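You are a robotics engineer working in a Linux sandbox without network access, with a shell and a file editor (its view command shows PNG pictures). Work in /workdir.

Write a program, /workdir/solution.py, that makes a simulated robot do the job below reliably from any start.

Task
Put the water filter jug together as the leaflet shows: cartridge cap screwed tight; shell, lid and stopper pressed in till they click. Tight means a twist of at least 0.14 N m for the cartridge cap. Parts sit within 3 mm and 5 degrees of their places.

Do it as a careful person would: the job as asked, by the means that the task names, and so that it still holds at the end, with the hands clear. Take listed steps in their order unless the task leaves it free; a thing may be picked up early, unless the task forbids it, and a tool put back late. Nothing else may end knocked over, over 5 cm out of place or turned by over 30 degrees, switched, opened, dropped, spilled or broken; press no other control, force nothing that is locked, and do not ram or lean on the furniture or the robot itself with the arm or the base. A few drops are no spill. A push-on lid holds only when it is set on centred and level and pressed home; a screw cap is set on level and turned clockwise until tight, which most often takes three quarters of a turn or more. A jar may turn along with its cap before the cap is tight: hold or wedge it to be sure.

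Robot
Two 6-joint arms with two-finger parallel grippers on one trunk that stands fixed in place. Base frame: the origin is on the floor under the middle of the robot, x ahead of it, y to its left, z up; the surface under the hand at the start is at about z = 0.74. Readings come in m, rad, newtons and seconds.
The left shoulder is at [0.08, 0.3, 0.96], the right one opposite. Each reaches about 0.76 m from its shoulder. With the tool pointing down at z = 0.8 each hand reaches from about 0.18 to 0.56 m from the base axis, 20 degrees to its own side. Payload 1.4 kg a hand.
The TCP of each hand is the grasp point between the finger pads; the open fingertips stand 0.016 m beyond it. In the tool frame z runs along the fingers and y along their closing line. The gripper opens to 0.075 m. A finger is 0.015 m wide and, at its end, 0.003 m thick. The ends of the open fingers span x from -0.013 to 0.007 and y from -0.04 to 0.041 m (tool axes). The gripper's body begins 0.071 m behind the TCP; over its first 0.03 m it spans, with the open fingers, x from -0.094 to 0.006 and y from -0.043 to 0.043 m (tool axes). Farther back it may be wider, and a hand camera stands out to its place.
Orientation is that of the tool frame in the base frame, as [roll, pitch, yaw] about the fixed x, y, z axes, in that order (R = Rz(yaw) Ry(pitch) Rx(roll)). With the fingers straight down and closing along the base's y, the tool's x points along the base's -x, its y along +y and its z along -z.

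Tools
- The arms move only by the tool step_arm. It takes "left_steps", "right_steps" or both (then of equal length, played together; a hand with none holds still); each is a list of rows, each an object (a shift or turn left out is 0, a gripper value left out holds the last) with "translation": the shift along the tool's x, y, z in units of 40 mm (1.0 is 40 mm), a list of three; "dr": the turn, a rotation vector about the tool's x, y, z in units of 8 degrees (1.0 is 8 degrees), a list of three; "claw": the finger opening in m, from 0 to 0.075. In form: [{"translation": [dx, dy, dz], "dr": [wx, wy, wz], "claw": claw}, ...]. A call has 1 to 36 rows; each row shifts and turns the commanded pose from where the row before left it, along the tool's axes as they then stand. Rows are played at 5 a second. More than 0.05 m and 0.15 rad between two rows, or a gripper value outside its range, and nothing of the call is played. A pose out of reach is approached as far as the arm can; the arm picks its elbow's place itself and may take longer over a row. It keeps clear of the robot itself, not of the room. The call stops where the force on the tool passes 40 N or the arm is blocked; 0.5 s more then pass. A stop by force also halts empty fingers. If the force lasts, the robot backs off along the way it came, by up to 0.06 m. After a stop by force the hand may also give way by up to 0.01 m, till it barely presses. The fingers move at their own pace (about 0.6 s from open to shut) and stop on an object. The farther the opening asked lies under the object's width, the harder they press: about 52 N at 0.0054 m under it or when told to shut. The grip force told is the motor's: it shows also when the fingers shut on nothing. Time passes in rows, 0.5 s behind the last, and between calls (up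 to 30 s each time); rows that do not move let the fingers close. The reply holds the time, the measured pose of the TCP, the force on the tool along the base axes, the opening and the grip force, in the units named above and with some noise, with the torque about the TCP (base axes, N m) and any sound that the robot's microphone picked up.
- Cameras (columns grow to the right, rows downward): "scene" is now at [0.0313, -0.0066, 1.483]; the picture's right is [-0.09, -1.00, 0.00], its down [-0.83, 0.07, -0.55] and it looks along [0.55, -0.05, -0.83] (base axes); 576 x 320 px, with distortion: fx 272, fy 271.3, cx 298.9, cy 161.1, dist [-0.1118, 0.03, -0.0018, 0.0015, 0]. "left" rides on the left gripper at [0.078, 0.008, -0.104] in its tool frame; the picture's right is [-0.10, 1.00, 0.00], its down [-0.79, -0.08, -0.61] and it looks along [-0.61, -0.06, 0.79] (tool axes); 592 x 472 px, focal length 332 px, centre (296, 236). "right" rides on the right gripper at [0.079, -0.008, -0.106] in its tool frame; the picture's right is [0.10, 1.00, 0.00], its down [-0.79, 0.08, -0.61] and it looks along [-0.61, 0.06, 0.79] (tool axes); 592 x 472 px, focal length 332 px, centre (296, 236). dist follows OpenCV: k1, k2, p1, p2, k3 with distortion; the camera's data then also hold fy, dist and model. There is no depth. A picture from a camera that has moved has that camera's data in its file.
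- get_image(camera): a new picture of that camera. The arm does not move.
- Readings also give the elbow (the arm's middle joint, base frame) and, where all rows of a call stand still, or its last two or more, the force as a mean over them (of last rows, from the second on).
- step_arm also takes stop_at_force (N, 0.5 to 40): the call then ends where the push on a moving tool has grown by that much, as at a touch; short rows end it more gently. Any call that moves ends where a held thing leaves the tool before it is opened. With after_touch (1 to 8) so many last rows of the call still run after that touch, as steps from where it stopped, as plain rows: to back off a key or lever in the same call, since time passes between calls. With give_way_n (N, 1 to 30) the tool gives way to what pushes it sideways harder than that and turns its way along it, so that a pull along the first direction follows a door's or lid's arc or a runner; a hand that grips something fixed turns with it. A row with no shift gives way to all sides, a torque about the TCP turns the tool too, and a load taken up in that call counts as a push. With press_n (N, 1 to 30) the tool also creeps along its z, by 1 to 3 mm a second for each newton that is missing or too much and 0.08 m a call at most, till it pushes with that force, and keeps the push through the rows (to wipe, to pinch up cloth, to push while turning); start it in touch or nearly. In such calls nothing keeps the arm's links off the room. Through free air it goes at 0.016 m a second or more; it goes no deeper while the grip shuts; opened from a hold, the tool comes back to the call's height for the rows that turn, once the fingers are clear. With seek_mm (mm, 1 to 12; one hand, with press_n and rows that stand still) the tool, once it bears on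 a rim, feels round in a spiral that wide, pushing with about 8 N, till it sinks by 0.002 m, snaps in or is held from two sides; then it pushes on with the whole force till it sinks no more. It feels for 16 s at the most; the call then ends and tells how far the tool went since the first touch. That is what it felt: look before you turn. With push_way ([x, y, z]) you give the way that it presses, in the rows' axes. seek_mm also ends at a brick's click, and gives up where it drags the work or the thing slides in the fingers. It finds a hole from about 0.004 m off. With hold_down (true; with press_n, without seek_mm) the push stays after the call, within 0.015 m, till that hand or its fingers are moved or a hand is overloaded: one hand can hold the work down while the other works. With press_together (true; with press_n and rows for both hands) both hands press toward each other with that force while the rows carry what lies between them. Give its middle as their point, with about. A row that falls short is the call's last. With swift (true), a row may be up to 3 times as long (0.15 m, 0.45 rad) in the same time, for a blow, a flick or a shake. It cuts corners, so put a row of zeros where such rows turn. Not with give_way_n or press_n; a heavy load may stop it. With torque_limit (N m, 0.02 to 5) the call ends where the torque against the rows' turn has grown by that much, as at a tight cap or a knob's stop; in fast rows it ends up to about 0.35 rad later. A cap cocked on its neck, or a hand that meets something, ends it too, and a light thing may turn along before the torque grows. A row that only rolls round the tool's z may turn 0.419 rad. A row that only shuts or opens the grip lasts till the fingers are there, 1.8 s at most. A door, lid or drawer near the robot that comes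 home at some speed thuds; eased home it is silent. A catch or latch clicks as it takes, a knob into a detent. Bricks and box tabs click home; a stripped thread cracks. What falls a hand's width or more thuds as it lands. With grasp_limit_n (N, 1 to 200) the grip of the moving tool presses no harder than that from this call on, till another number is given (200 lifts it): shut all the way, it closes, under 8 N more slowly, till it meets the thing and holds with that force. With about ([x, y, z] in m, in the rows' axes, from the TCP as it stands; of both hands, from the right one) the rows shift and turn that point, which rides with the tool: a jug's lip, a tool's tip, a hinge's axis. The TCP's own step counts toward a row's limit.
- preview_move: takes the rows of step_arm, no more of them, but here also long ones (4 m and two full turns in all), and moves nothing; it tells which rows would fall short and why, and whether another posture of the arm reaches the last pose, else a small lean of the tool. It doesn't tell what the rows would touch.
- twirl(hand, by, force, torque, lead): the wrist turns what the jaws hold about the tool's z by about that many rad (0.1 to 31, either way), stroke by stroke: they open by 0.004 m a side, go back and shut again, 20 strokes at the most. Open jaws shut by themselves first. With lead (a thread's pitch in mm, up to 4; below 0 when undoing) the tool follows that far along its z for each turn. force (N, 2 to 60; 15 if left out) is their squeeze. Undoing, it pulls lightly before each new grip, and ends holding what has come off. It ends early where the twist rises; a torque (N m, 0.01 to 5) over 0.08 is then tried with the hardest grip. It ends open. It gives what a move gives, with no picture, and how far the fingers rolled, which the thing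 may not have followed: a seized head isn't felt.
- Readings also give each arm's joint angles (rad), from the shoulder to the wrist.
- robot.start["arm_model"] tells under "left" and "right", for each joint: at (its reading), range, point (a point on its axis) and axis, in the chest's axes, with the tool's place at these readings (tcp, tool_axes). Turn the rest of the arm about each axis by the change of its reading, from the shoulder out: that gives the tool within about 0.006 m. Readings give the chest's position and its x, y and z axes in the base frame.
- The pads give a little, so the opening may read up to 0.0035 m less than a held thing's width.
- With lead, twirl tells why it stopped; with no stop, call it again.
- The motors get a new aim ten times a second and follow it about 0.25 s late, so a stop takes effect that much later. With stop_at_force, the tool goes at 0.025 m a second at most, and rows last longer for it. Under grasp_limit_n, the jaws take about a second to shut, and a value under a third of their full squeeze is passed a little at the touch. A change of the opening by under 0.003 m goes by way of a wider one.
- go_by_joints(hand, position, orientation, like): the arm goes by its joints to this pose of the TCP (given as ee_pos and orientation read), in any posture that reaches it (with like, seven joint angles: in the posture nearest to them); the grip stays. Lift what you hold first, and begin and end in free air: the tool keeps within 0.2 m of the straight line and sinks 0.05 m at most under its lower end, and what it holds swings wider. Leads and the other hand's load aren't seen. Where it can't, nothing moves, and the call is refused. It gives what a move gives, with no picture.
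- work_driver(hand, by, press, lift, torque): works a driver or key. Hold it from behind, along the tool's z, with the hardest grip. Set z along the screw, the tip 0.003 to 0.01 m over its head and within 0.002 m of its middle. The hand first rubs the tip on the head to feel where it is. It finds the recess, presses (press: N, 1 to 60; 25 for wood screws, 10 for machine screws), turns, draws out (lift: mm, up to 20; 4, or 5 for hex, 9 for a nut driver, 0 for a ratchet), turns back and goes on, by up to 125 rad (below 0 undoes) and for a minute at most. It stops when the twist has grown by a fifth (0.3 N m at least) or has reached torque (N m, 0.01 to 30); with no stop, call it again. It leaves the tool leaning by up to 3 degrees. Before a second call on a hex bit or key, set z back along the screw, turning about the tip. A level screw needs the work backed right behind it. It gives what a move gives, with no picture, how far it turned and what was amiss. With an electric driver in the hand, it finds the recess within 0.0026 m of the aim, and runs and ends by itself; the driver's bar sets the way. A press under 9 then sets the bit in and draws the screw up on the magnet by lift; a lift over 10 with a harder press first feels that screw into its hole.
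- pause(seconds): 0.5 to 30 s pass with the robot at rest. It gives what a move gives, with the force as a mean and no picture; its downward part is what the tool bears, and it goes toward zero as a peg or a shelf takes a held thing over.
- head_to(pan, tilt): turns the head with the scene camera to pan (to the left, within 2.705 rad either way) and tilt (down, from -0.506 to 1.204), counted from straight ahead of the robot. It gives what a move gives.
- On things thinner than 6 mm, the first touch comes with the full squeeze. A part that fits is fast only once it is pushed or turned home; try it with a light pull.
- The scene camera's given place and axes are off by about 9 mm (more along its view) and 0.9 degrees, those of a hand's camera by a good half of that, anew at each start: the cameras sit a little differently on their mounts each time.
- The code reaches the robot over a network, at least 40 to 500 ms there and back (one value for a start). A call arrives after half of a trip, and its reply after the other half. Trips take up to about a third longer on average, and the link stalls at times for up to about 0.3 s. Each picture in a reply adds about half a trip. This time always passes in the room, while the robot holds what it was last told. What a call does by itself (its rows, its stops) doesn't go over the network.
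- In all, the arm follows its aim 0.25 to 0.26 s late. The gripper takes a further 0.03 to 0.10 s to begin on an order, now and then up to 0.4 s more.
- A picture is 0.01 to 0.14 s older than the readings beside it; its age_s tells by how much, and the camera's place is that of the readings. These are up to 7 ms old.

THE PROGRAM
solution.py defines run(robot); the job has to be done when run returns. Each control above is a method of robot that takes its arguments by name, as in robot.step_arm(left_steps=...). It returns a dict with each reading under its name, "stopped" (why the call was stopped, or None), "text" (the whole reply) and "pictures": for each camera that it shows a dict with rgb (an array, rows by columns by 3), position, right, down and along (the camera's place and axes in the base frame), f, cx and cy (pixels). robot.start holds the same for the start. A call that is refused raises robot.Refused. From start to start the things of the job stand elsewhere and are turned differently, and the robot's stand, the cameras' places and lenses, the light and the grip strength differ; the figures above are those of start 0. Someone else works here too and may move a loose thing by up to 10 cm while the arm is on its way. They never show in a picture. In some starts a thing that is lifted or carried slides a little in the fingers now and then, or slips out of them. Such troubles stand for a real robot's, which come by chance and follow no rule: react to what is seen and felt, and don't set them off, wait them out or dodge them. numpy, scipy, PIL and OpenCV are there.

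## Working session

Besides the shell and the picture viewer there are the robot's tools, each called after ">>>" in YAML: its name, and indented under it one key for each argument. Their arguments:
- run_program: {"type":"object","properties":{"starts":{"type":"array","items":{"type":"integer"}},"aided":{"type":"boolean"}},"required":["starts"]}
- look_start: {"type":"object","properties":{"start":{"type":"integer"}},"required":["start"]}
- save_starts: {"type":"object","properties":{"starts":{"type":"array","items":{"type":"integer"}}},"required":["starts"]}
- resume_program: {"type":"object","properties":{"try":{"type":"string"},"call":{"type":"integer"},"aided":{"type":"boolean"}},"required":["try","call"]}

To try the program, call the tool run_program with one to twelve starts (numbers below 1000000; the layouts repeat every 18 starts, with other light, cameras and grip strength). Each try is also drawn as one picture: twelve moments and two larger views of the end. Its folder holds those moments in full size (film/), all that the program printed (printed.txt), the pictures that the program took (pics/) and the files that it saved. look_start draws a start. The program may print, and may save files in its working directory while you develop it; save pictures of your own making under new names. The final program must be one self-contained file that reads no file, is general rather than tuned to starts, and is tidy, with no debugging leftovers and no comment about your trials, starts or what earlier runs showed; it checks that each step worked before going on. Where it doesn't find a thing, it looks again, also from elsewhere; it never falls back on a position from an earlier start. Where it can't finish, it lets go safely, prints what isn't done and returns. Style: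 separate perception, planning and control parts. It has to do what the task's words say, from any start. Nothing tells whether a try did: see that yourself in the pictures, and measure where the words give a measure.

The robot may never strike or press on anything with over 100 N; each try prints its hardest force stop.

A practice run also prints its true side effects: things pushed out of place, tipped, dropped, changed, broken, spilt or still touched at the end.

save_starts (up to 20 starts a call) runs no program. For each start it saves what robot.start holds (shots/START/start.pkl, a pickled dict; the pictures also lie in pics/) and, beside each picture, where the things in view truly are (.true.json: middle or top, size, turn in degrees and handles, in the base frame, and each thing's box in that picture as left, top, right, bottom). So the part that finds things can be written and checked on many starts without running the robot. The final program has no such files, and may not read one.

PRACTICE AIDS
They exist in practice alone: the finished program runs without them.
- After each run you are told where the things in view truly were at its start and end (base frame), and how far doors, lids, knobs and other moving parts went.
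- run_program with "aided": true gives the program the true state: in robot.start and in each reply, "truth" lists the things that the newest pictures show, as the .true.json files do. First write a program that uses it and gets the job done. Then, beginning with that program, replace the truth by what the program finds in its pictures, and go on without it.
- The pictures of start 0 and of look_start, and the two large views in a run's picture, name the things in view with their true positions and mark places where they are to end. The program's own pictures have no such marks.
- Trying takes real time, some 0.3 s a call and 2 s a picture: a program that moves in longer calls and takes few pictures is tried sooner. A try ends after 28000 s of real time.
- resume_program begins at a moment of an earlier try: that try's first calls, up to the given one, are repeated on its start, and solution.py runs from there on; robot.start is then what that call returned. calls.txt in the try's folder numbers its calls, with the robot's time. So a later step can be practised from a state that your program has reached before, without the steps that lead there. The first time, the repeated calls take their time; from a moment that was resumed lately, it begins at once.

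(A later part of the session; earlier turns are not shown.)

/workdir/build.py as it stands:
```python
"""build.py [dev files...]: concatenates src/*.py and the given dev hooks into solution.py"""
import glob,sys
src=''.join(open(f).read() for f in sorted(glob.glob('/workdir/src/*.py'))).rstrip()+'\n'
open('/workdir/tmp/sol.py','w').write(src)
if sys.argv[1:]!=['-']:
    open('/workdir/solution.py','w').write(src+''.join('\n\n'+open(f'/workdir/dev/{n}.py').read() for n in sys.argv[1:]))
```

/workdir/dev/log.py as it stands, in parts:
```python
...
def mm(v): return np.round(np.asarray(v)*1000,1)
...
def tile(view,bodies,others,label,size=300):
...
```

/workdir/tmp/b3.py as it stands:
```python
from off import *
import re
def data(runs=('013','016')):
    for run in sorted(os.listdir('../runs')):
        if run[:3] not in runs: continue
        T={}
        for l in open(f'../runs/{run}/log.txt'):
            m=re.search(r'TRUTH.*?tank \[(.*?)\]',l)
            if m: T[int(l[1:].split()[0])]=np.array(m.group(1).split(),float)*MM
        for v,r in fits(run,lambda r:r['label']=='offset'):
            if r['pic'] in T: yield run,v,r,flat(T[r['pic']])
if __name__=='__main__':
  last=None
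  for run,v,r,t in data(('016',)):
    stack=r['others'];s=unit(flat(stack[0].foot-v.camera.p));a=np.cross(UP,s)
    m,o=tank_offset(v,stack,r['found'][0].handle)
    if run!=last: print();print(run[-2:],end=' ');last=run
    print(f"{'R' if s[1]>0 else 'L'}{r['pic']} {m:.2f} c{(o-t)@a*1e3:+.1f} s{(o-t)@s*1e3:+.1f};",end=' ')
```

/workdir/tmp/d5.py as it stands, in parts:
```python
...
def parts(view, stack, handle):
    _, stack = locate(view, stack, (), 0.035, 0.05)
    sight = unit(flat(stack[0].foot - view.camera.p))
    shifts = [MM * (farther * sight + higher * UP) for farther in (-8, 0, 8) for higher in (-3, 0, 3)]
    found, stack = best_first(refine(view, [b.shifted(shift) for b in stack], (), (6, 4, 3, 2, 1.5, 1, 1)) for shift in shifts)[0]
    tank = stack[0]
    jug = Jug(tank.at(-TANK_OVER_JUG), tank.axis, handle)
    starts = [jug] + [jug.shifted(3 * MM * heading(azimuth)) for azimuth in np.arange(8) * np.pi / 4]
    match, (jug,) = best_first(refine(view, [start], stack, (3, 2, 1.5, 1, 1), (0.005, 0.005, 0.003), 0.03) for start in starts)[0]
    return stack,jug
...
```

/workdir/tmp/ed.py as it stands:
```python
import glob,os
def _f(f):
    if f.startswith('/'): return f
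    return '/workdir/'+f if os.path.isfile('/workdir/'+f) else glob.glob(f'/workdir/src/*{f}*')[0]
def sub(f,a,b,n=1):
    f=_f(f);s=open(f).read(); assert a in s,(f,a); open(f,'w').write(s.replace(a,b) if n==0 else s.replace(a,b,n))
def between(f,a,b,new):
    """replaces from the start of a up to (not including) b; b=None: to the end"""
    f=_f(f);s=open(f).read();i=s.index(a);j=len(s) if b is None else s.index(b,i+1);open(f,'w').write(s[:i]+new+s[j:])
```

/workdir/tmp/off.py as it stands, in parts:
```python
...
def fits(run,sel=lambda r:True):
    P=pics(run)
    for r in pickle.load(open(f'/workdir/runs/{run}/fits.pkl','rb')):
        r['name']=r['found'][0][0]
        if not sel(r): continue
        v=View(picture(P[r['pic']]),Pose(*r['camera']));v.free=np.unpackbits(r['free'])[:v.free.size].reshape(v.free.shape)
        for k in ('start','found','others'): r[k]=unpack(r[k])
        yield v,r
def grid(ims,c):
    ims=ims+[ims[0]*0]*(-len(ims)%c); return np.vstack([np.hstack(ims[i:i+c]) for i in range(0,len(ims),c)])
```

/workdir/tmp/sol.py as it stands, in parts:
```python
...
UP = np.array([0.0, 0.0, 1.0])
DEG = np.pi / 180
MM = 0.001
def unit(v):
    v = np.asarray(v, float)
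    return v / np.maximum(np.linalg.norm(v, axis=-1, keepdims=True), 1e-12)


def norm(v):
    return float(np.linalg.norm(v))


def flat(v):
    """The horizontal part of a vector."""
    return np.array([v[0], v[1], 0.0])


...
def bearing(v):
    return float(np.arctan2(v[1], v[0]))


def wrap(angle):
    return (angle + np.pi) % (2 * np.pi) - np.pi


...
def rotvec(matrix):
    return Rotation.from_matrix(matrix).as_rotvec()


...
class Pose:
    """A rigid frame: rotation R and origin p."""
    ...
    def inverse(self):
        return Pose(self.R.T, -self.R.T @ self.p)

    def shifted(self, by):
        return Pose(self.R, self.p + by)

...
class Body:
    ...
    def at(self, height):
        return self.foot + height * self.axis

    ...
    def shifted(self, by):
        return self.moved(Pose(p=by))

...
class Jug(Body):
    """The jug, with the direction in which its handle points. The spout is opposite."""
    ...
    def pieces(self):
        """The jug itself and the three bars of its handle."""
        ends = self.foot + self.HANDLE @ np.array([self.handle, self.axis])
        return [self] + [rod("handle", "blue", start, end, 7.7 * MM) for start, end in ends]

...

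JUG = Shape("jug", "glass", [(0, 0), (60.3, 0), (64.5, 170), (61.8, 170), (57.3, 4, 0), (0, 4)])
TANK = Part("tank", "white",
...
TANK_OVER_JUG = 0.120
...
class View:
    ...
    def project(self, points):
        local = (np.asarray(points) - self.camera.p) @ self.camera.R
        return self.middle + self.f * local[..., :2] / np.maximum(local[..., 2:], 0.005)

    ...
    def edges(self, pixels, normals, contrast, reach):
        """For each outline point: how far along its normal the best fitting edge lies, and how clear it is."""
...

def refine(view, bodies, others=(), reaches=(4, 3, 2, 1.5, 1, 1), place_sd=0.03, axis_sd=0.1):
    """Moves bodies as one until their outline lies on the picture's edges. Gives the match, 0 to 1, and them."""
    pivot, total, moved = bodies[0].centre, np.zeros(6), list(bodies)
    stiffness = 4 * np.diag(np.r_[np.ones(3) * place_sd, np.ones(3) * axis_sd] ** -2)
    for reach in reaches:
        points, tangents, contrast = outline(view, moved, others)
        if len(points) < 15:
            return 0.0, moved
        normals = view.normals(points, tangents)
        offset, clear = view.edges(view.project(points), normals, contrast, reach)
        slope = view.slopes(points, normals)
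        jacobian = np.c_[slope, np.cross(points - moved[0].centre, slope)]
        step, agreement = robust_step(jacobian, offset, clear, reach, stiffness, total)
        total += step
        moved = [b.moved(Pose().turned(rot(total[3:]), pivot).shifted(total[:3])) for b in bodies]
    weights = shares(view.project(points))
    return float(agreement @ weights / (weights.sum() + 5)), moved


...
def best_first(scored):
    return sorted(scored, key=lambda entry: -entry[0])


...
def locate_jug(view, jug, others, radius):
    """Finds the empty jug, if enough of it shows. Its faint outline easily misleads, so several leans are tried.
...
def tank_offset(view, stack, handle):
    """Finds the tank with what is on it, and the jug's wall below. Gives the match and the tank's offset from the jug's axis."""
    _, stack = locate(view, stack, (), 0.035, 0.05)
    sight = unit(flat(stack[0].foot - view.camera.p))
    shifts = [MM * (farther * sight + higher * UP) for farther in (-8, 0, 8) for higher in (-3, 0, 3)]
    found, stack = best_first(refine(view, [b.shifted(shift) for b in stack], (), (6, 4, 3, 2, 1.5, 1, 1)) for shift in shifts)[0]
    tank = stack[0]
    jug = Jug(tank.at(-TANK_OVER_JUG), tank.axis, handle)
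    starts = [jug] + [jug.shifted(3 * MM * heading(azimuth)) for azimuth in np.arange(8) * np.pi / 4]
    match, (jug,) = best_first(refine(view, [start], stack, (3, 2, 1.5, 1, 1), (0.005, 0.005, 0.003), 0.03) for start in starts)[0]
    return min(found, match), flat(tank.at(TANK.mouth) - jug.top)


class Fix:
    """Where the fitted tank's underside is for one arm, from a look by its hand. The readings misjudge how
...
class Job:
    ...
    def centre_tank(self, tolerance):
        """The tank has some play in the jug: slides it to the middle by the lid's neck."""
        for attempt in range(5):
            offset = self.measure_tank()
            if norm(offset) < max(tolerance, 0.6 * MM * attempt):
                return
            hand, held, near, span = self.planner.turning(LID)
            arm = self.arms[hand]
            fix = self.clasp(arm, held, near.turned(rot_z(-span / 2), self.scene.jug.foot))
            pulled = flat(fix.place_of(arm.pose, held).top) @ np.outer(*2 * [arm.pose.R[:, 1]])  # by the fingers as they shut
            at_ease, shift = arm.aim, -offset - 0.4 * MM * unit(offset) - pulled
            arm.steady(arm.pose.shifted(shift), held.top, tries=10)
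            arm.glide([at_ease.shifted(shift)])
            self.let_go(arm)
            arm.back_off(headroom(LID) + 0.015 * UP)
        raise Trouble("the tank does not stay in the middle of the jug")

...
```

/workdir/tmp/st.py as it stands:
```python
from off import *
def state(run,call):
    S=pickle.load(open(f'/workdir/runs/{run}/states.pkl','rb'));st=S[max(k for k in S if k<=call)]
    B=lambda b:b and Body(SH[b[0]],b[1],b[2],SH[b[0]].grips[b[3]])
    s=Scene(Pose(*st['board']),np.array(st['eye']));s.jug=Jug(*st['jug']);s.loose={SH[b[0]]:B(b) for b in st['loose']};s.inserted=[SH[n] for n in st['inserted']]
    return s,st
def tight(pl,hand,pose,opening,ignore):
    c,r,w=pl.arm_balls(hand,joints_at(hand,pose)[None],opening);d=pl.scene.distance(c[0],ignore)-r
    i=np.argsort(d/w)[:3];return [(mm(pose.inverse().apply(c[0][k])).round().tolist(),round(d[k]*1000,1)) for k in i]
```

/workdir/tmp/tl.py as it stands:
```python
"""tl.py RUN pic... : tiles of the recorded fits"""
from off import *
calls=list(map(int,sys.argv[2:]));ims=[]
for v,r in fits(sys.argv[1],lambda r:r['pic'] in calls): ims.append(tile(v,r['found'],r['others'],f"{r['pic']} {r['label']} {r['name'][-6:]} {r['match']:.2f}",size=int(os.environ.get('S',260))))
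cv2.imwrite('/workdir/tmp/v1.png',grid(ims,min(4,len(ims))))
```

```bash
cd /workdir/tmp && python - <<'E'
from ed import *
sub('10_','[(0, 0), (60.3, 0), (64.5, 170), (61.8, 170), (57.3, 4, 0), (0, 4)]','[(0, 0), (52, 0, 0), (61.1, 3.7), (64.5, 170), (61.8, 170), (58.4, 5.5, 0), (0, 5.5)]')
sub('20_','''place_sd=0.03, axis_sd=0.1):
    """Moves bodies as one until their outline lies on the picture's edges. Gives the match, 0 to 1, and them."""''','''place_sd=0.03, axis_sd=0.1, by_colour=True):
    """Moves bodies as one until their outline lies on the picture's edges: on those of the expected colours, or on any.
    Gives the match, 0 to 1, and them."""''')
sub('20_','view.edges(view.project(points), normals, contrast, reach)','view.edges(view.project(points), normals, contrast * by_colour, reach)')
between('30_','''    tank = stack[0]
    jug = Jug(tank.at''','''    return min(found, match)''','''    _, (tank, *_) = _, stack = refine(view, stack, (), (1.5, 1, 1), by_colour=False)
    jug = Jug(tank.at(-TANK_OVER_JUG), tank.axis, handle)
    starts = [jug.shifted(aside * MM * np.cross(UP, sight)) for aside in (-3, -1.5, 0, 1.5, 3)]
    match, (jug,) = best_first(refine(view, [start], stack, (3, 2, 1.5, 1, 1), (0.005, 0.005, 0.001), 0.001) for start in starts)[0]
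''')
sub('30_','''    _, (tank, *_) = _, stack = refine(view, stack, (), (1.5, 1, 1), by_colour=False)
''','''    _, stack = refine(view, stack, (), (1.5, 1, 1), by_colour=False)
    tank = stack[0]
''')
E
cd .. && python build.py - && cd tmp && cat > d11.py <<'E'
from b3 import *
E=[]
for run,v,r,t in data(sys.argv[1:]):
    stack=r['others'];s=unit(flat(stack[0].foot-v.camera.p));a=np.cross(UP,s);h=r['found'][0].handle
    m,o=tank_offset(v,stack,h);E.append((wrap(bearing(s)-bearing(h))/DEG,(o-t)@a*1e3,(o-t)@s*1e3,m))
e=np.array(E);o=(e[:,0]>90)&(e[:,0]<160)
print(*[f"| {n} {len(e)} c{e[:,1].mean():+.2f}±{e[:,1].std():.2f} max{np.abs(e[:,1]).max():.1f} s{e[:,2].mean():+.1f}±{e[:,2].std():.1f} m{e[:,3].mean():.3f} min{e[:,3].min():.2f}" for n,e in (('obl',e[o]),('ax',e[~o]))])
E
export OMP_NUM_THREADS=1; time (python d11.py 018 >p1.txt & python d11.py 019 >p2.txt; wait); cat p1.txt p2.txt; cd ..; ./mv_ 019_start92 551 572 | cut -c1-200
```

```text
| obl 26 c+0.29±0.46 max1.1 s+0.8±0.7 m0.496 min0.45 | ax 26 c+0.13±0.39 max0.7 s-0.2±0.8 m0.531 min0.48
| obl 49 c+0.36±0.52 max1.6 s+0.7±1.2 m0.515 min0.45 | ax 49 c+0.18±0.55 max1.3 s-0.2±1.1 m0.533 min0.48
551 t880.9 r 25 p [164.9 -584.5 1007.5] lag [-2.3 2.6 2.5] [0.1 -0.1 -0.3] F [2.3 -2.6 0.8] T [3 -9 4] w74.9 dq [-5 -10 1 10 2 0]
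552 t885.5 l 19 p [443.1 148.6 1001.9] lag [2.3 -1.3 2.2] [0.2 -0.6 -0.1] F [-5.1 0.9 -2 ] T [6 6 5] w55.9 dq [-4 4 -12 0 7 -2]
554 t888.0 l 4 p [440.1 141.3 990.9] lag [-1.4 0 2 ] [-0.3 -0.4 0.2] F [0.6 -0.3 1.1] T [2 6 1] w55.9 dq [-1 -13 12 -7 0 5]
555 t889.1 l 2 p [439.7 141.6 992.4] lag [-2 -0.3 1.8] [-0.2 -0.1 0.2] F [2.1 -1.3 0.5] T [3 -2 -1] w55.9 dq [-2 -10 7 -1 0 5]
556 t890.6 l 4 p [440.5 141.8 972.5] lag [-1.8 -0.5 1.2] [-0.2 -0.1 0.1] F [1.1 -0.5 1.7] T [2 9 -3] w55.9 dq [-2 -10 9 -3 -1 4]
558 t892.5 l 2 p [439.6 140.3 972.7] lag [-2.6 0.2 2 ] [-0.1 -0.2 0.2] F [2.2 0 0.8] T [1 5 -1] w55.9 dq [-2 -13 10 -1 2 6]
559 t893.7 l 2 p [438.6 140.7 973.5] lag [-2.6 0 2.1] [-0.1 -0.1 0.2] F [2.4 -1 0.4] T [2 2 -1] w55.9 dq [-3 -11 7 3 2 6]
560 t895.4 l 2 p [437.6 141.3 973.4] lag [-1.6 -0.6 2.2] [-0.2 -0.2 0.1] F [-1.1 0.1 -0.6] T [-2 -6 0] w42.9 dq [-2 -9 3 2 0 4]
561 t896.5 l 2 p [437.6 141.3 973.4] lag [-1.6 -0.6 2.2] [-0.2 -0.2 0.1] F [-0.9 -0.3 0.5] T [-3 -3 0] w42.9 dq [-2 -9 3 2 0 4]
562 t897.4 l 1 p [437.8 141.7 973.3] lag [-0.8 -0.4 2.3] [-0.1 -0.2 -0 ] F [-1.3 0.7 0 ] T [-7 -6 0] w42.9 dq [-1 -6 -1 3 0 1]
563 t898.3 l 1 p [437.8 141.7 973.3] lag [0.1 -0.1 2.3] [-0.1 -0.2 -0 ] F [-0.6 0.5 -0.2] T [-3 -6 -1] w42.9 dq [0 -3 -5 4 -1 0]
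564 t899.2 l 1 p [438.5 142.1 973.3] lag [0.3 -0.3 2.3] [-0.2 -0.3 -0.1] F [-2.8 0.7 -0.5] T [-7 -8 0] w42.9 dq [0 -4 -3 1 -1 -2]
565 t900.1 l 1 p [438.5 142 973.3] lag [0.7 -0.2 2.3] [-0.2 -0.3 -0.1] F [-2.1 0.4 0.4] T [-4 -7 3] w42.9 dq [1 -2 -5 1 -2 -2]
566 t901.0 l 1 p [438.1 141 973.6] lag [1.5 0.9 2 ] [-0.3 -0.3 0.1] F [2 0.1 -0.2] T [-6 -5 1] w42.9 dq [5 -2 -4 -1 -4 -2]
567 t901.9 l 1 p [439 142.3 973.4] lag [1.3 0.3 2.2] [-0.2 -0.5 -0 ] F [-1.9 0.2 0.4] T [-5 -7 -1] w42.9 dq [2 -4 -2 -3 -1 -2]
568 t902.8 l 1 p [438.6 141.5 973.6] lag [-1.1 0 2 ] [-0.2 -0.4 0.1] F [0.8 -0.6 -0.6] T [-2 -7 -2] w42.9 dq [-1 -11 9 -5 0 2]
569 t903.6 l 1 p [438.6 141.5 973.5] lag [-1.1 0 2.1] [-0.2 -0.4 0.1] F [2.1 -0.7 -0.6] T [-5 -5 0] w42.9 dq [-1 -11 8 -5 0 2]
570 t904.7 l 2 p [438.4 141.4 973.6] lag [-0.9 0.1 2 ] [-0.3 -0.4 0.1] F [1.2 0 0.1] T [-3 4 2] w54.0 dq [0 -11 8 -5 -2 2]
571 t906.6 l 6 p [438 141.7 1020.1] lag [-0.5 -0.2 -0.5] [-0 0.3 0.1] F [-1.6 1.8 -1.3] T [-5 -2 -4] w54.0 dq [0 3 -4 6 -2 3]
572 t911.2 l 19 p [164.9 583.1 1010 ] lag [-2.3 -1.2 0 ] [-0.3 0 0.3] F [0.3 2.3 1.8] T [1 1 3] w54.0 dq [7 -2 3 5 -2 -1]
real	2m5.515s
user	3m11.495s
sys	0m0.231s
```

```bash
cd /workdir/tmp && python - <<'E'
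from ed import *
sub('70_','''slides it to the middle by the lid's neck."""
        for attempt in range(5):''','''slides it to the middle by the lid's neck.
        The joints' own play swallows some of each slide, and the next one allows for that."""
        swallowed, way = 0.4 * MM, np.zeros(3)
        for attempt in range(5):''')
sub('70_','''max(tolerance, 0.6 * MM * attempt):
                return
''','''max(tolerance, 0.55 * MM * attempt):
                return
            swallowed, way = np.clip(swallowed + 0.6 * offset @ way, 0, 2 * MM), unit(offset)
''')
sub('70_','-offset - 0.4 * MM * unit(offset) - pulled','-offset - swallowed * way - pulled')
E
cd ..; ./lg 019_start80 30 75 | cut -c1-190 | grep -v -E "SURVEY|JUG "; ./mv_ 019_start80 42 52 | cut -c1-200
```

```text
[36 t78] check_held 0.49 tank c[627.8 144.6 800.6] ax[16.4 2.3] tilt16.8 moved [-3.5 -0.3 0.1]
[36 t78] insert left
[38 t83] check_held 0.55 tank c[501.3 153.4 972.2] ax[3.7 2.1] tilt4.2 moved [-0.1 -0.4 -0.1]
[38 t83] take_fix 0.74 jug c[484.3 -8.8 832.1] ax[3.3 0.5] tilt3.3 moved [-9.4 0.9 -8.9]
[38 t83] FIX [494.5 -7.3 867.2] [-1.5 -2.4] held foot [10 160.7 71.2] tilt 1.8 | in hand [52.9 52.2 51.8] lean 48.7 side 2.8
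[38 t83] TRUTH jug [492 -10.5] -90.0 | 
[40 t87] check_held 0.45 tank c[501.3 157.4 970.9] ax[2.9 0.6] tilt3.0 moved [-2.9 1.7 3 ]
[40 t87] take_fix 0.73 jug c[484.8 -8.4 832.5] ax[3.2 0.8] tilt3.3 moved [-0.1 0.4 0.3]
[40 t87] FIX [494.4 -5.9 866.8] [-1.7 -2.2] held foot [10 164.6 69.7] tilt 0.2 | in hand [52.7 52.3 47.8] lean 47.6 side 2.4
[40 t87] TRUTH jug [492 -10.5] -90.0 | 
[42 t91] check_held 0.51 tank c[507.3 91.4 965.8] ax[5.6 -0.2] tilt5.6 moved [2.4 -1.9 -3.6]
[42 t91] take_fix 0.78 jug c[484.6 -6.6 832.4] ax[3.2 -0 ] tilt3.2 moved [0 0.7 1.1]
[42 t91] FIX [494.3 -6.7 868.5] [-1.5 -2.4] held foot [14.5 98.5 62.8] tilt 2.4 | in hand [53.6 52 51.9] lean 49.0 side 3.2
[42 t91] TRUTH jug [492 -10.5] -90.0 | 
[43 t96] enter left 
[48 t102] check_held 0.57 tank c[491.7 -7.5 962.7] ax[3.7 -0.4] tilt3.8 moved [0.4 -0.8 -0.5]
[48 t102] take_fix 0.00 jug c[486.4 -3.7 833.3] ax[2.1 1.7] tilt2.7 moved [1.4 1.4 1.8]
[48 t102] FIX [494.3 -6.7 868.5] [-1.5 -2.4] held foot [0.1 -1 59.6] tilt 0.6 | in hand [53.3 51.6 52.9] lean 48.8 side 3.5
[48 t102] TRUTH jug [492 -10.5] -90.0 | tank [-2 -2.5 60 ] y-17 t1
[50 t108] TROUBLE in enter : something holds the hand back
[50 t108] recover
[50 t108] free_hands
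[52 t112] put_down left tank c[347.6 444.9 776 ] ax[0 0.] tilt0.0
[54 t118] check_held 0.60 tank c[347.4 435.8 810.5] ax[-2.2 2.7] tilt3.5 moved [-0.5 -0.7 0.1]
[68 t137] lower False miss [-0.2 1.2 -26.9] -> [-2.9 -0.8 -6.6]
[72 t145] survey
[74 t147] fit tank
[74 t147] fetch tank
[74 t147] examine tank
[74 t147] survey tank
43 t96.2 l 10 p [446.9 -38.4 1006.7] lag [2 -1.3 5.2] [-0.5 -1.1 0 ] F [-2.2 1.6 -1.8] T [-7 4 -2] w3.0 dq [-1 -7 1 -14 5 -3]
44 t98.0 l 4 p [446.9 -38.5 995.9] lag [2 -1.2 3 ] [-0.6 -1.1 0 ] F [0.9 -0.2 -0.3] T [-6 8 -4] w3.0 dq [-1 -7 9 -22 4 -2]
45 t99.3 l 2 p [447.8 -39.2 994.5] lag [2.4 -1.4 6.5] [-0.7 -1.5 0 ] F [0.7 -0.1 0 ] T [-3 9 -2] w3.0 dq [-2 -11 4 -20 7 -4]
46 t100.7 l 2 p [448.3 -39.7 997.1] lag [3.3 -1.5 7.3] [-0.6 -1.3 -0 ] F [-1.7 2.1 -1 ] T [-4 6 -1] w3.0 dq [0 -5 -9 -9 4 -5]
47 t102.1 l 2 p [449.3 -39.9 1000.3] lag [3.2 -1.5 5.5] [-0.5 -1.2 -0.1] F [-1.7 0.9 -1.3] T [-5 9 5] w3.0 dq [0 -3 -6 -12 3 -6]
49 t106.1 l 4 p [445.4 -37.7 990.2] lag [3 -1.4 6.9] [-0.6 -1.3 -0.1] F [1.6 -1.2 0.4] T [-7 6 0] w3.0 dq [0 -7 -5 -12 4 -5]
50 t107.5 l 2 p [445.8 -38.1 990.5] lag [4.6 -2 11.4] [-1.1 -1.9 -0.1] F [-0.3 0.7 -1.6] T [-7 5 1] w3.0 dq [2 -11 -9 -17 2 -7]
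51 t108.7 l 1 p [444.3 -37 988.1] lag [1.5 -1.1 2.4] [-0.5 -0.4 -0.1] F [4 -3.3 -0.7] T [4 8 -7] w3.0 dq [1 -1 -1 -8 -3 -1]
52 t111.7 l 10 p [443.2 -36.5 1075.7] lag [2.6 -1.6 4.8] [-0.6 -0.8 0.2] F [1.5 -1 -0.5] T [-3 -2 -2] w3.0 dq [0 3 -15 -5 3 2]
```

```bash
cd /workdir; ./lg 019_start79 36 80 | cut -c1-190 | grep -v -E "SURVEY|JUG |TRUTH" | tail -32; ./mv_ 019_start79 72 78 | cut -c1-200;  ./lg 019_start80 505 515 | cut -c1-190 | grep -v -E "SURVEY|JUG |TRUTH"; ./mv_ 019_start80 506 515 | cut -c1-200
```

```text
[39 t69] TROUBLE in insert : the arm was stopped (stopped in row 9 (left hand): the held thing left the tool; the commanded pose is now the measured one)
[39 t69] recover
[39 t69] free_hands
[46 t80] survey
[48 t82] fit tank
[48 t82] fetch tank
[48 t82] examine tank
[48 t82] survey tank
[50 t84] look_at tank c[635.4 361.9 788.6] ax[16.2 -0 ] tilt16.4 
[52 t89] examine 0.76 tank c[626.6 366 791.9] ax[13.1 -0 ] tilt13.2 moved [-8.8 4.1 3.3]
[52 t89] take left tank c[21.7 -56.5 31.7] ax[-40.5 -0 ] tilt135.0 
[54 t94] take 0.80 tank c[631.6 362.5 793.7] ax[11.3 0.1] tilt11.4 moved [-5.7 -0.6 7.3]
[57 t97] take 0.73 tank c[630.3 364.3 794.5] ax[11.3 0.3] tilt11.4 moved [-1.4 1.8 0.8]
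[63 t104] check_held 0.70 tank c[624.5 363.3 821.1] ax[13.4 -0.1] tilt13.5 moved [-1.2 0.5 -0.4]
[63 t104] insert left
[65 t112] check_held 0.68 tank c[363.8 11.9 974.4] ax[0.8 -1.9] tilt2.1 moved [0.2 0.3 -0.5]
[65 t112] take_fix 0.56 jug c[499.7 78.2 846.6] ax[-2.4 2.6] tilt3.5 moved [3 -10.1 5.6]
[65 t112] FIX [492.8 85.9 878.4] [-0.5 3.5] held foot [-131.5 -69.9 59.2] tilt 5.5 | in hand [48.4 -54.3 57.4] lean 45.0 side -1.3
[67 t115] check_held 0.69 tank c[361.4 7.1 980 ] ax[-1.3 1.1] tilt1.7 moved [0.1 0 -0.2]
[67 t115] take_fix 0.57 jug c[502.9 76.3 846.9] ax[0.1 2 ] tilt2.0 moved [3.1 -1.8 0.3]
[67 t115] FIX [503.1 82.4 882.9] [-1.2 1.2] held foot [-139.7 -73.3 59.5] tilt 1.7 | in hand [48.5 -54.2 57.5] lean 45.0 side -1.5
[69 t119] check_held 0.71 tank c[425.3 24 982.7] ax[-2.6 0.9] tilt2.8 moved [2.5 -0.4 -5.2]
[69 t119] take_fix 0.00 jug c[491.6 81.2 851.4] ax[-0.2 1.8] tilt1.8 moved [-12 5.1 3.4]
[69 t119] FIX [503.1 82.4 882.9] [-1.2 1.2] held foot [-75.6 -56.2 62.4] tilt 2.8 | in hand [49.7 -51.7 63.5] lean 43.0 side -3.5
[70 t123] enter left 
[75 t128] check_held 0.62 tank c[504.4 80.4 980.7] ax[-0.1 2.1] tilt2.1 moved [-0.1 -0 0.2]
[75 t128] take_fix 0.00 jug c[496.6 86.1 853.9] ax[-1.1 1.6] tilt1.9 moved [-8.3 9.6 4.2]
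[75 t128] FIX [503.1 82.4 882.9] [-1.2 1.2] held foot [1.1 -0.4 60 ] tilt 0.3 | in hand [49.6 -51.8 63.4] lean 43.0 side -3.4
[77 t131] TROUBLE in enter : something holds the hand back
[77 t131] recover
[77 t131] free_hands
[79 t134] put_down left tank c[345 -370.1 801.5] ax[-27.7 47.9] tilt75.0
72 t125.4 l 2 p [515.2 139.3 1015.9] lag [3.5 -2.3 6 ] [-0.6 -1.1 0.3] F [-0.7 0.5 -1.1] T [6 0 3] w2.0 dq [-2 -1 -11 -10 2 8]
73 t126.5 l 2 p [517.7 138 1019.5] lag [2.1 -2.2 4.5] [-0.5 -0.6 0.3] F [-2.1 0.5 -1.7] T [3 -7 1] w2.0 dq [-3 0 -10 -4 2 9]
74 t127.5 l 2 p [517.5 137.6 1019.6] lag [1.2 -1.9 4 ] [-0.4 -0.7 0.4] F [-0.8 0.9 -1.1] T [8 -7 0] w2.0 dq [-4 -4 -4 -7 5 9]
76 t129.8 l 1 p [513.8 137.8 1008.8] lag [2.1 -0 8.1] [-0.4 -1.3 0.1] F [-2.4 1.1 -2.6] T [-2 -8 -1] w2.0 dq [1 -11 -5 -7 1 1]
77 t130.8 l 2 p [514.6 138.6 1011.3] lag [2.7 -0.8 11.2] [-0.6 -1.7 0.2] F [0.4 0.3 0.1] T [1 -1 -2] w2.0 dq [0 -13 -11 -7 2 3]
78 t131.7 l 1 p [511.7 138.5 1005.3] lag [2.9 0.1 6 ] [-0.4 -0.7 0.2] F [-5.3 2.3 -3.6] T [0 -13 5] w2.0 dq [2 -1 -15 2 -1 3]
[507 t938] STOPPED stopped in row 4 (right hand): the torque grew by the amount asked; the commanded pose is now the measured one
[507 t938] twist 19:17 18:22 12:STOP
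[510 t942] clasp right cap c[2.7 0 14.7] ax[-32.9 -0 ] tilt145.0 
[514 t949] take_fix 0.48 tank c[497.2 -14.6 906.5] ax[2 1.8] tilt2.7 moved [-0.9 4.3 0.2]
[514 t949] FIX [497.9 -14 870.9] [1.1 -2.3] 
[514 t949] TROUBLE in clasp : something holds the hand back
[514 t949] recover
[514 t949] free_hands
506 t935.7 r 4 p [489.1 -27.2 916.6] lag [-87 -54.5 -100.2] [-14.9 24 -0.2] F [-1.2 0.6 25.3] T [-3 -19 -6] w57.7 dq [0 154 101 239 6 -6]
507 t937.9 r 4 p [501.7 -17.8 928.8] lag [-97.2 -55.9 -111.3] [-15.3 26.7 -7.5] F [6.6 5.3 5.1] T [-4 33 -4] w57.7 dq [6 168 97 292 3 -144]
508 t939.2 r 1 p [499.4 -18 928.2] lag [2.3 0.2 0.6] [0.1 -0.3 -0 ] F [2.6 0.8 1.6] T [-1 13 1] w57.7 dq [-2 4 -7 -2 -1 2]
509 t940.4 r 1 p [499.4 -18 928.2] lag [2.3 0.2 0.6] [0.1 -0.3 -0 ] F [2.6 1.9 1.7] T [1 13 0] w57.7 dq [-2 4 -7 -2 -1 2]
510 t941.9 r 2 p [497 -19.6 927 ] lag [4.7 1.8 1.8] [0.5 -0.8 -0 ] F [2 1.5 1.5] T [-5 -5 -2] w68.4 dq [-2 5 -10 -12 0 2]
511 t946.3 r 17 p [492.9 -25.8 927.3] lag [3.8 1.6 2.9] [0.2 -0.9 -0.1] F [2.8 1.9 1 ] T [1 3 -5] w68.4 dq [1 3 -13 -5 -6 -1]
512 t947.7 r 2 p [492.8 -25.3 927 ] lag [6.5 2.3 5.3] [0.5 -1.8 -0.2] F [-2.5 -0.9 -1.1] T [-3 -8 -1] w68.4 dq [1 -3 -8 -21 -9 0]
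513 t949.0 r 2 p [493.5 -24.5 927 ] lag [8.5 2.3 7.6] [0.6 -2.4 -0.3] F [-1.9 0.2 -0.9] T [1 -5 1] w68.4 dq [0 -7 -9 -27 -12 0]
515 t951.3 r 1 p [493 -24.8 927.1] lag [0.5 0.3 -0.1] [-0.1 -0.1 0 ] F [7.1 4 4 ] T [-6 13 -1] w68.4 dq [1 1 -1 -1 -2 1]
```

```bash
cd /workdir/tmp; cat > d12.py <<'E'
import glob,re,numpy as np
np.set_printoptions(precision=2,suppress=True)
X=[];Y=[];Dm=[]
for d in sorted(glob.glob('/workdir/runs/01[89]*')):
    rows=[]
    for l in open(d+'/moves.txt'):
        w=l.split();v=[np.array(x.split(),float) for x in re.findall(r'\[(.*?)\]',l)]
        rows.append((int(w[0]),w[2],int(w[3]),v[0],v[1],v[2],v[3]))
    z=[]
    for a,b in zip(rows,rows[1:]):
        mv=(b[3]+b[4])-(a[3]+a[4])
        if a[1]==b[1] and b[0]==a[0]+2 and b[2]<=6 and np.linalg.norm(mv)<40 and np.linalg.norm(b[6])<7 and np.linalg.norm(a[6])<7:
            X.append(np.r_[a[4],a[5]]);Y.append(np.r_[b[4],b[5]]);z.append(b[4][2])
    print(d[-2:],f'{np.mean(z):.1f}±{np.std(z):.1f} max{max(z):.1f}',end='; ')
X,Y=np.array(X),np.array(Y);print(len(X))
print('mean',Y.mean(0),'rms',np.sqrt((Y**2).mean(0)));k=(X*Y).sum(0)/(X*X).sum(0);print('k',k,'res',np.sqrt(((Y-k*X)**2).mean(0)))
E
python d12.py
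```

```text
21 -0.4±2.5 max5.7; 27 0.9±2.7 max7.2; 61 1.2±2.9 max8.3; 68 0.8±2.3 max6.5; 71 0.6±2.7 max6.8; 74 -0.3±2.1 max4.4; 77 0.3±2.5 max5.6; 78 -0.4±2.5 max4.6; 71 1.1±2.9 max7.8; 79 0.7±3.5 max11.1; 80 0.6±2.9 max8.9; 81 0.8±2.6 max7.3; 83 0.2±2.5 max6.8; 86 0.2±2.4 max6.3; 87 0.3±2.5 max8.1; 89 -0.0±2.6 max5.7; 91 0.1±1.9 max6.5; 92 0.4±2.6 max6.9; 94 -0.9±2.7 max4.6; 95 0.1±2.7 max6.7; 1017
mean [-0.08 -0.09  0.33 -0.06 -0.14  0.03] rms [1.31 1.1  2.69 0.35 0.44 0.2 ]
k [0.5  0.5  0.51 0.57 0.58 0.42] res [1.1  0.92 2.27 0.29 0.35 0.17]
```

```bash
cd /workdir && python build.py - && cd tmp && cat > d13.py <<'E'
from st import *
ims=[]
for run,ps in (('019_start79',(65,67,69)),('018_start71',(49,51,53))):
  s,st=state(run,60);mount=Pose(*st['arms']['left'][3])
  for v,r in fits(run,lambda r:r['label']=='take_fix' and r['pic'] in ps):
    m,t=locate_jug(v,r['start'][0],r['others'],0.025);f=Fix(v.camera@mount.inverse(),t)
    print(run,r['pic'],round(m,2),mm(f.origin),rotvec(f.skew.R)/DEG)
    ims.append(tile(v,Jug(t.at(-.12),t.axis,r['start'][0].handle).pieces(),r['others'],f'{m:.2f}',500))
cv2.imwrite('v1.png',grid(ims,3))
E
OMP_NUM_THREADS=1 python d13.py; cd ..; ./lg 019_start79 78 170 "FIX|put_down|check_seat|register" | cut -c1-120 | head -12
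```

```text
019_start79 65 0.57 [493.3  85.9 877.9] [-0.5  3.5  0.4]
019_start79 67 0.58 [495.4  85.8 878.9] [-1.4  3.7  1.3]
019_start79 69 0.0 [490.7  91.3 884. ] [-1.7  2.8  1.5]
018_start71 49 0.68 [446.5  24.  881.5] [-0.5  1.7  0.2]
018_start71 51 0.7 [446.6  26.6 881.2] [-0.5  2.4 -0.1]
018_start71 53 0.72 [445.9  30.4 883.8] [ 0.3  1.  -0.3]
[79 t134] put_down left tank c[345 -370.1 801.5] ax[-27.7 47.9] tilt75.0
[109 t195] FIX [488.5 89.9 878.6] [-1.7 3.9] held foot [-140.6 -95.9 54.3] tilt 7.2 | in hand [35 -52.5 70.7] lean 29.5 
[111 t198] FIX [494.3 90.4 879.4] [-2.2 2.8] held foot [-146.2 -97.7 65.3] tilt 1.3 | in hand [35 -52.3 70.8] lean 29.5 
[113 t202] FIX [495.1 89.5 878.7] [-1.8 2.7] held foot [-82.4 -66.8 70.3] tilt 0.1 | in hand [35 -52.3 70.8] lean 29.5 s
[117 t209] FIX [495.1 89.5 878.7] [-1.8 2.7] held foot [1 0.1 57 ] tilt 0.1 | in hand [35 -52.4 70.9] lean 29.5 side -3.
[142 t234] check_seat left tank 0.0040
[143 t234] FIX [495.6 89.2 882.2] [-1.1 1.9] 
[160 t268] put_down right shell c[345.2 -290.1 770.6] ax[28.3 -49 ] tilt81.0
```

View /workdir/tmp/v1.png

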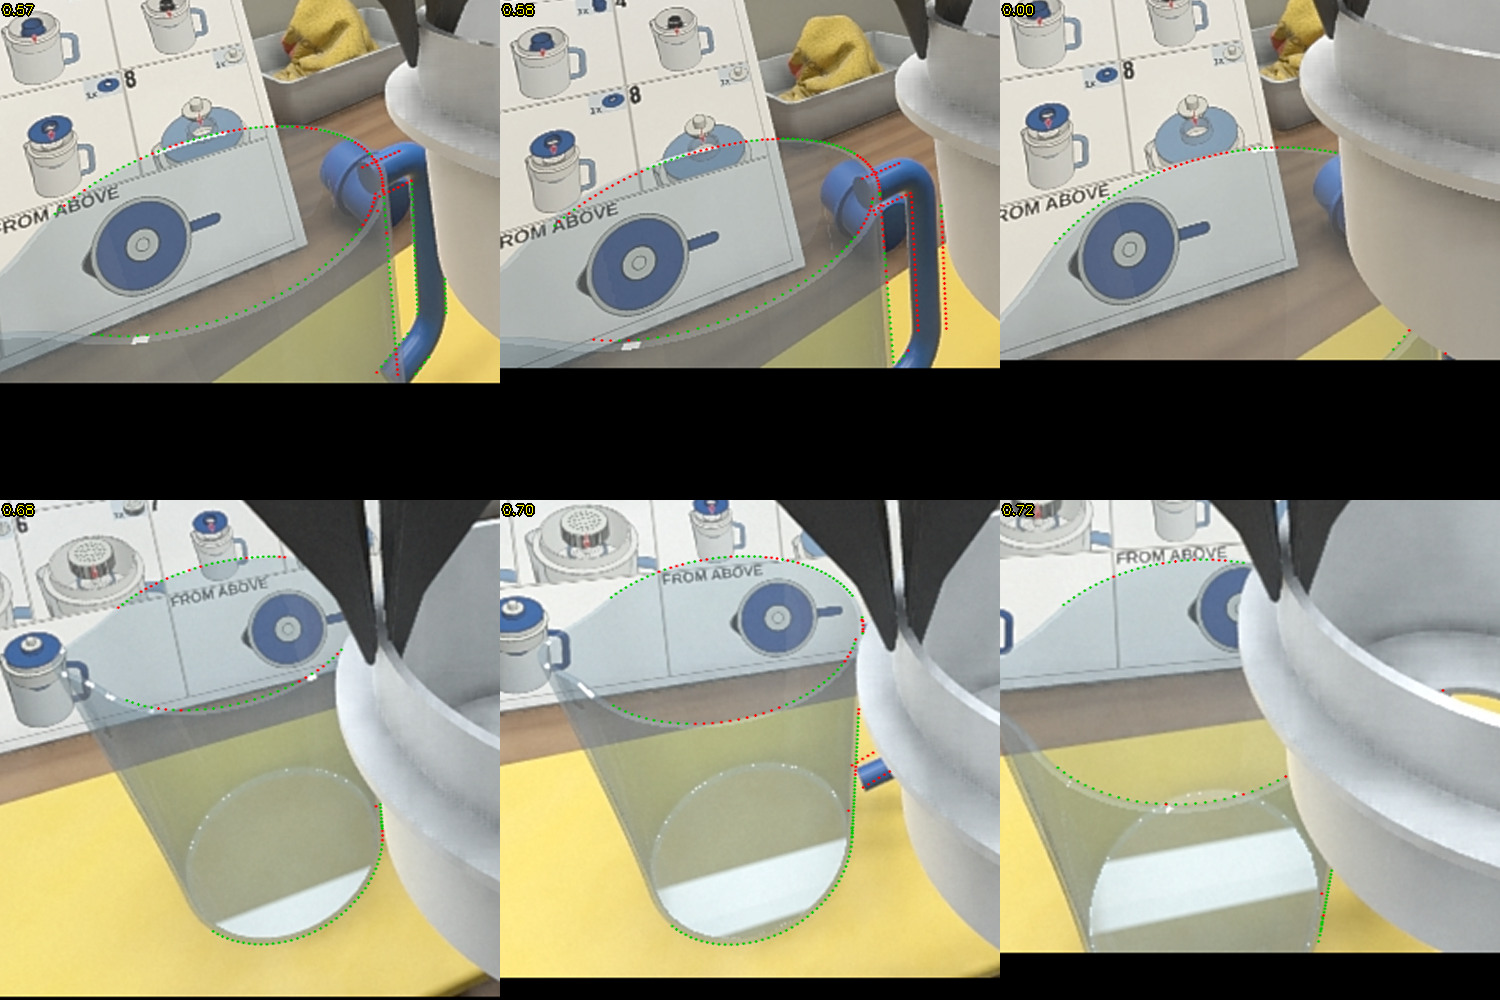

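```bash
cd /workdir; ./lg 019_start95 255 420 | cut -c1-210 | grep -v -E "SURVEY|JUG |check_held|take_fix" | sed -E 's/\| cartridge shell.*\| cartridge cap/| cap/' | head -70
```

```text
[259 t452] insert right
[261 t458] FIX [398 34.8 872.2] [-1.5 -2.6] held foot [-10.6 -1.6 100.2] tilt 2.6 | in hand [6.3 -0.2 25.9] lean 24.7 side 0.2
[261 t458] TRUTH jug [392 39.5] -90.0 | tank [-1 0.5 0 ] y-93 t0 | cap [-12 -2.5 99.6] y26 t2
[262 t460] enter right 
[265 t464] FIX [398.2 33.8 873 ] [-1.5 -2.6] held foot [-0.5 1.5 47.3] tilt 0.7 | in hand [6.6 -0.2 25.5] lean 25.0 side 0.4
[265 t464] TRUTH jug [392 39.5] -90.0 | tank [-1 0.5 0 ] y-93 t0 | cap [-2 1.5 46.7] y26 t1
[270 t471] lower True miss [-0 0.7 -3.1] -> [1.2 -0.3 0.2]
[279 t481] lower False miss [0.2 0.1 -8.5] -> [-1.2 -1.3 -5.6]
[281 t482] FIX [397.5 34.5 872.6] [-1.5 -2.6] held foot [1.9 0.4 50 ] tilt 0.3 | in hand [6.5 -0.2 25.7] lean 24.9 side 0.4
[281 t482] TRUTH jug [392 39.5] -90.0 | tank [-1 0.5 0 ] y-93 t0 | cap [0 -0.5 48.6] y26 t0
[284 t487] lower True miss [0.6 0.4 -1.6] -> [0.8 0.7 -0.1]
[294 t498] lower False miss [-0.9 -1.1 -9.6] -> [-1 -1.3 -5.7]
[297 t502] FIX [397.1 34.7 872.8] [-1.4 -2.6] held foot [-0.9 -1.7 48 ] tilt 0.3 | in hand [6.4 -0.1 25.8] lean 25.0 side 0.4
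[297 t502] TRUTH jug [392 39.5] -90.0 | tank [-1 0.5 0 ] y-93 t0 | cap [-2 -2.5 46.7] y26 t1
[300 t506] lower True miss [0.3 0.3 -3.7] -> [-0.7 -0.1 -0.4]
[308 t515] lower False miss [0.2 0 -6 ] -> [-0.5 -0.8 -4.8]
[310 t517] FIX [397 35.2 872.6] [-1.5 -2.6] held foot [1.6 1.4 51 ] tilt 0.5 | in hand [6.5 -0.2 25.7] lean 24.9 side 0.2
[310 t517] TRUTH jug [392 40.5] -90.0 | tank [-1 -0.5 0 ] y-93 t0 | cap [0 0.5 50.6] y26 t0
[313 t521] lower True miss [-0.2 -0.5 -5.9] -> [-0.3 0.3 -0.6]
[318 t527] lower False miss [0.2 0.1 -8.6] -> [-0 -0.3 -5.4]
[321 t530] FIX [397 35.5 872.7] [-1.5 -2.6] held foot [-0.3 1.4 49.4] tilt 0.3 | in hand [6.6 -0.2 25.6] lean 25.1 side 0.3
[321 t530] TRUTH jug [392 40.5] -90.0 | tank [-1 -0.5 0 ] y-93 t0 | cap [-1 0.5 47.7] y26 t1
[323 t534] lower True miss [-1 -0.8 -5.3] -> [0.3 0.4 -0.5]
[330 t542] lower False miss [-0.2 0 -9 ] -> [-0.6 -0.9 -5.8]
[333 t544] FIX [398.3 33.8 872.8] [-1.5 -2.6] held foot [0.4 1.8 49.7] tilt 0.3 | in hand [6.6 -0.2 25.7] lean 25.0 side 0.3
[333 t544] TRUTH jug [392 40.5] -90.0 | tank [-1 -0.5 0 ] y-93 t0 | cap [-1 0.5 48.6] y26 t1
[336 t549] lower True miss [0.6 -0.8 -2.7] -> [0.2 0.4 -0.7]
[345 t559] lower False miss [-0.4 0.5 -9 ] -> [-0.8 -1.6 -5.3]
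[350 t565] FIX [397 35.2 872.7] [-1.5 -2.6] held foot [-1.1 -3.6 49.1] tilt 0.5 | in hand [6.6 -0.2 25.7] lean 25.0 side 0.0
[350 t565] TRUTH jug [392 40.5] -90.0 | tank [-1 -0.5 0 ] y-93 t0 | cap [-2 -4.5 47.7] y25 t1
[353 t570] lower True miss [-0.1 -0.7 -2.5] -> [-0 -0.4 0.2]
[358 t575] lower False miss [-0.2 0.1 -6.5] -> [-0.9 -0.6 -5.2]
[360 t577] FIX [397.1 35.3 872.6] [-1.5 -2.6] held foot [2.1 3.1 50.4] tilt 0.4 | in hand [6.6 -0.1 25.7] lean 25.0 side 0.3
[360 t577] TRUTH jug [392 40.5] -90.0 | tank [-1 -0.5 0 ] y-93 t0 | cap [1 1.5 49.6] y26 t0
[364 t583] lower True miss [-0.5 -0.5 -3.4] -> [0.3 0.1 0.5]
[368 t588] lower False miss [0.3 0.1 -7.5] -> [-0.6 0.1 -5.8]
[368 t588] TROUBLE in enter : the cap does not go in
[368 t588] recover
[368 t588] free_hands
[370 t592] put_down right cap c[464.2 -252.5 769.4] ax[0 0.] tilt0.0
[384 t613] lower False miss [0.3 -0.8 -27.3] -> [-0.1 0.3 -9.9]
[388 t622] survey
[390 t623] fit cap
[390 t623] fetch cap
[390 t623] examine cap
[390 t623] survey cap
[392 t626] look_at cap c[469.1 -264.2 778.4] ax[18.2 -4 ] tilt19.0 
[394 t633] examine 0.78 cap c[456.9 -253.6 766.6] ax[2.8 1.3] tilt3.1 moved [-12.2 10.6 -11.8]
[394 t633] take right cap c[1.3 0 15.1] ax[-24.2 -0 ] tilt155.0 
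[396 t639] take 0.75 cap c[460.8 -255.1 763.3] ax[2.2 2.3] tilt3.2 moved [-14.1 12.6 -6 ]
[398 t642] take 0.73 cap c[462.8 -254.2 764.3] ax[2.1 2.6] tilt3.4 moved [2 0.9 1 ]
[404 t651] insert right
[406 t657] FIX [397.6 35.5 872.3] [-1.4 -2.6] held foot [-6 -2.8 96.9] tilt 2.8 | in hand [5.9 -0.1 26.2] lean 24.6 side -0.3
[406 t657] TRUTH jug [392 40.5] -90.0 | tank [-1 -0.5 0 ] y-93 t0 | cap [-8 -4.5 96.6] y35 t2
[407 t659] enter right 
[412 t666] FIX [397.1 35.4 873.1] [-1.5 -2.6] held foot [-0.6 0.4 49.9] tilt 0.6 | in hand [6.1 0.2 25.9] lean 24.8 side 0.0
[412 t666] TRUTH jug [392 40.5] -90.0 | tank [-1 -0.5 0 ] y-93 t0 | cap [-2 -1.5 49.6] y35 t1
[414 t670] lower True miss [-0.2 -1.2 -2.7] -> [-0.7 0.7 1.9]
[418 t674] lower True miss [0.4 0 -4.1] -> [-0 -0.6 -0.3]
```

```bash
cd /workdir; ./lg 019_start95 225 440 "TRUTH|SEAT|lower|twist" | awk '{n=substr($1,2)+0} n<270||n>405' | cut -c1-260; ./mv_ 019_start95 266 280 | cut -c1-150; cd tmp; python tl.py 019_start95 265 281 412
```

```text
[228 t400] TRUTH jug [392 39.5] -90.0 | tank [-2 -0.5 0 ] y-93 t0 | screen [-1 -0.5 51.5] y-144 t1
[232 t406] lower True miss [-0.1 -0.3 -5.1] -> [-0.1 -0.4 -0.3]
[236 t411] lower True miss [-0.1 -0.4 -8.3] -> [0.3 0.1 0.2]
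[240 t415] lower False miss [0.3 0.1 -4.3] -> [-1.9 -2.2 -1.6]
[244 t420] TRUTH jug [392 39.5] -90.0 | tank [-1 0.5 0 ] y-93 t0 | screen [-2 -0.5 32.5] y-144 t0
[244 t420] SEAT screen 0.73 h 32.3 tilt 1.1
[261 t458] TRUTH jug [392 39.5] -90.0 | tank [-1 0.5 0 ] y-93 t0 | cap [-12 -2.5 99.6] y26 t2
[265 t464] TRUTH jug [392 39.5] -90.0 | tank [-1 0.5 0 ] y-93 t0 | cap [-2 1.5 46.7] y26 t1
[406 t657] TRUTH jug [392 40.5] -90.0 | tank [-1 -0.5 0 ] y-93 t0 | cap [-8 -4.5 96.6] y35 t2
[412 t666] TRUTH jug [392 40.5] -90.0 | tank [-1 -0.5 0 ] y-93 t0 | cap [-2 -1.5 49.6] y35 t1
[414 t670] lower True miss [-0.2 -1.2 -2.7] -> [-0.7 0.7 1.9]
[418 t674] lower True miss [0.4 0 -4.1] -> [-0 -0.6 -0.3]
[426 t683] lower False miss [-0 -0.6 -2.3] -> [-0 -0.8 -1.8]
[430 t688] TRUTH jug [392 40.5] -90.0 | tank [-3 -2.5 0 ] y-93 t0 | cap [-3 -2.5 34.7] y35 t0
[430 t688] SEAT cap 0.79 h 35.6 tilt 0.4
[433 t700] TRUTH jug [392 40.5] -90.0 | tank [-3 -2.5 0 ] y-93 t0 | cap [-3 -2.5 34.7] y35 t0
[436 t705] TRUTH jug [392 40.5] -90.0 | tank [-3 -2.5 0 ] y-93 t0 | cap [-3 -2.5 34.7] y35 t0
266 t465.9 r 1 p [395.2 31.7 944.6] lag [-0.2 -1.6 2.3] [0.3 -0.5 -0.1] F [0.5 2.2 0.9] T [0 0 0] w57.4 dq [-1 -18 21 -14 -3 0]
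267 t467.2 r 2 p [394.9 31.9 945.3] lag [0.2 -2.8 3.2] [0.3 -0.5 -0.1] F [1.9 0.8 -0.3] T [-4 -2 -5] w57.4 dq [-4 -20 22 -12 -2 3]
268 t468.5 r 2 p [395.3 29.5 946 ] lag [0.1 -1.6 3.7] [0.3 -0.5 -0.1] F [1.9 1 -0.1] T [-1 -1 -3] w57.4 dq [-2 -15 12 -6 -2 2]
269 t469.6 r 1 p [395.4 29.8 945.3] lag [-0 -1.5 1.9] [0.3 -0.4 -0.1] F [1.8 1.8 0.7] T [1 3 -3] w57.4 dq [-2 -14 17 -11 -1 0]
270 t470.7 r 1 p [394.1 30.5 942.7] lag [1.2 -1.9 2.1] [0.4 -0.5 -0.2] F [-3.1 -3.5 -1.1] T [-1 6 7] w57.4 dq [-4 -14 16 -13 -1 1]
271 t471.8 r 1 p [395 29.2 942.9] lag [1.1 -0.8 1.9] [0.3 -0.5 -0.2] F [1.4 0.9 0.8] T [-1 4 -5] w57.4 dq [-2 -10 10 -10 -3 0]
272 t473.0 r 1 p [395 29.4 942.8] lag [1.3 -0.3 2 ] [0.3 -0.5 -0.2] F [-1.3 -2.3 -1.1] T [3 -3 -2] w57.4 dq [-2 -7 5 -8 -2 0]
273 t474.1 r 1 p [395 29.4 943 ] lag [1.5 0.3 1.8] [0.3 -0.5 -0.2] F [0.3 0.5 0 ] T [-3 2 -2] w57.4 dq [-1 -5 2 -7 -2 -1]
274 t475.2 r 1 p [395.1 30.1 943.4] lag [1.6 0.2 1.4] [0.3 -0.5 -0.2] F [-1.7 -0.5 -0.3] T [-3 1 -2] w57.4 dq [-1 -5 4 -9 -2 -1]
275 t476.3 r 1 p [396 30.6 943.5] lag [0.8 -0.3 -1.2] [0.1 -0.3 -0.2] F [-1.2 -1.6 -0.4] T [-2 -1 -1] w57.4 dq [-1 -4 11 -13 -3 -1]
276 t477.3 r 1 p [396.5 30.7 941.1] lag [-0.2 -0.6 -1.3] [-0 -0.1 -0.1] F [3.7 3.4 1.9] T [-3 4 -1] w57.4 dq [0 -5 13 -10 -2 -1]
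277 t478.4 r 1 p [395.5 32 939.9] lag [-0 -2.3 -2.6] [-0.1 -0.1 -0.2] F [0.1 1.1 4.8] T [-10 15 5] w57.4 dq [-3 -7 22 -14 -2 0]
278 t479.5 r 1 p [396.5 30.5 940.5] lag [-1.3 -2 -5.7] [-0.5 0.3 -0.1] F [3.2 5 4.9] T [-12 13 -1] w57.4 dq [0 1 19 -9 -3 -1]
279 t480.6 r 1 p [396 31 940.4] lag [-1.8 -2.9 -8.1] [-0.8 0.6 -0.2] F [4.9 5.4 4.9] T [-12 9 -3] w57.4 dq [-1 4 23 -10 -3 -1]
280 t482.5 r 5 p [396.1 30.9 948.7] lag [-1.1 -0.8 0.2] [-0.2 -0 -0.2] F [0.1 0.6 -0.5] T [-1 -1 1] w57.4 dq [2 -4 4 1 -4 -3]
```

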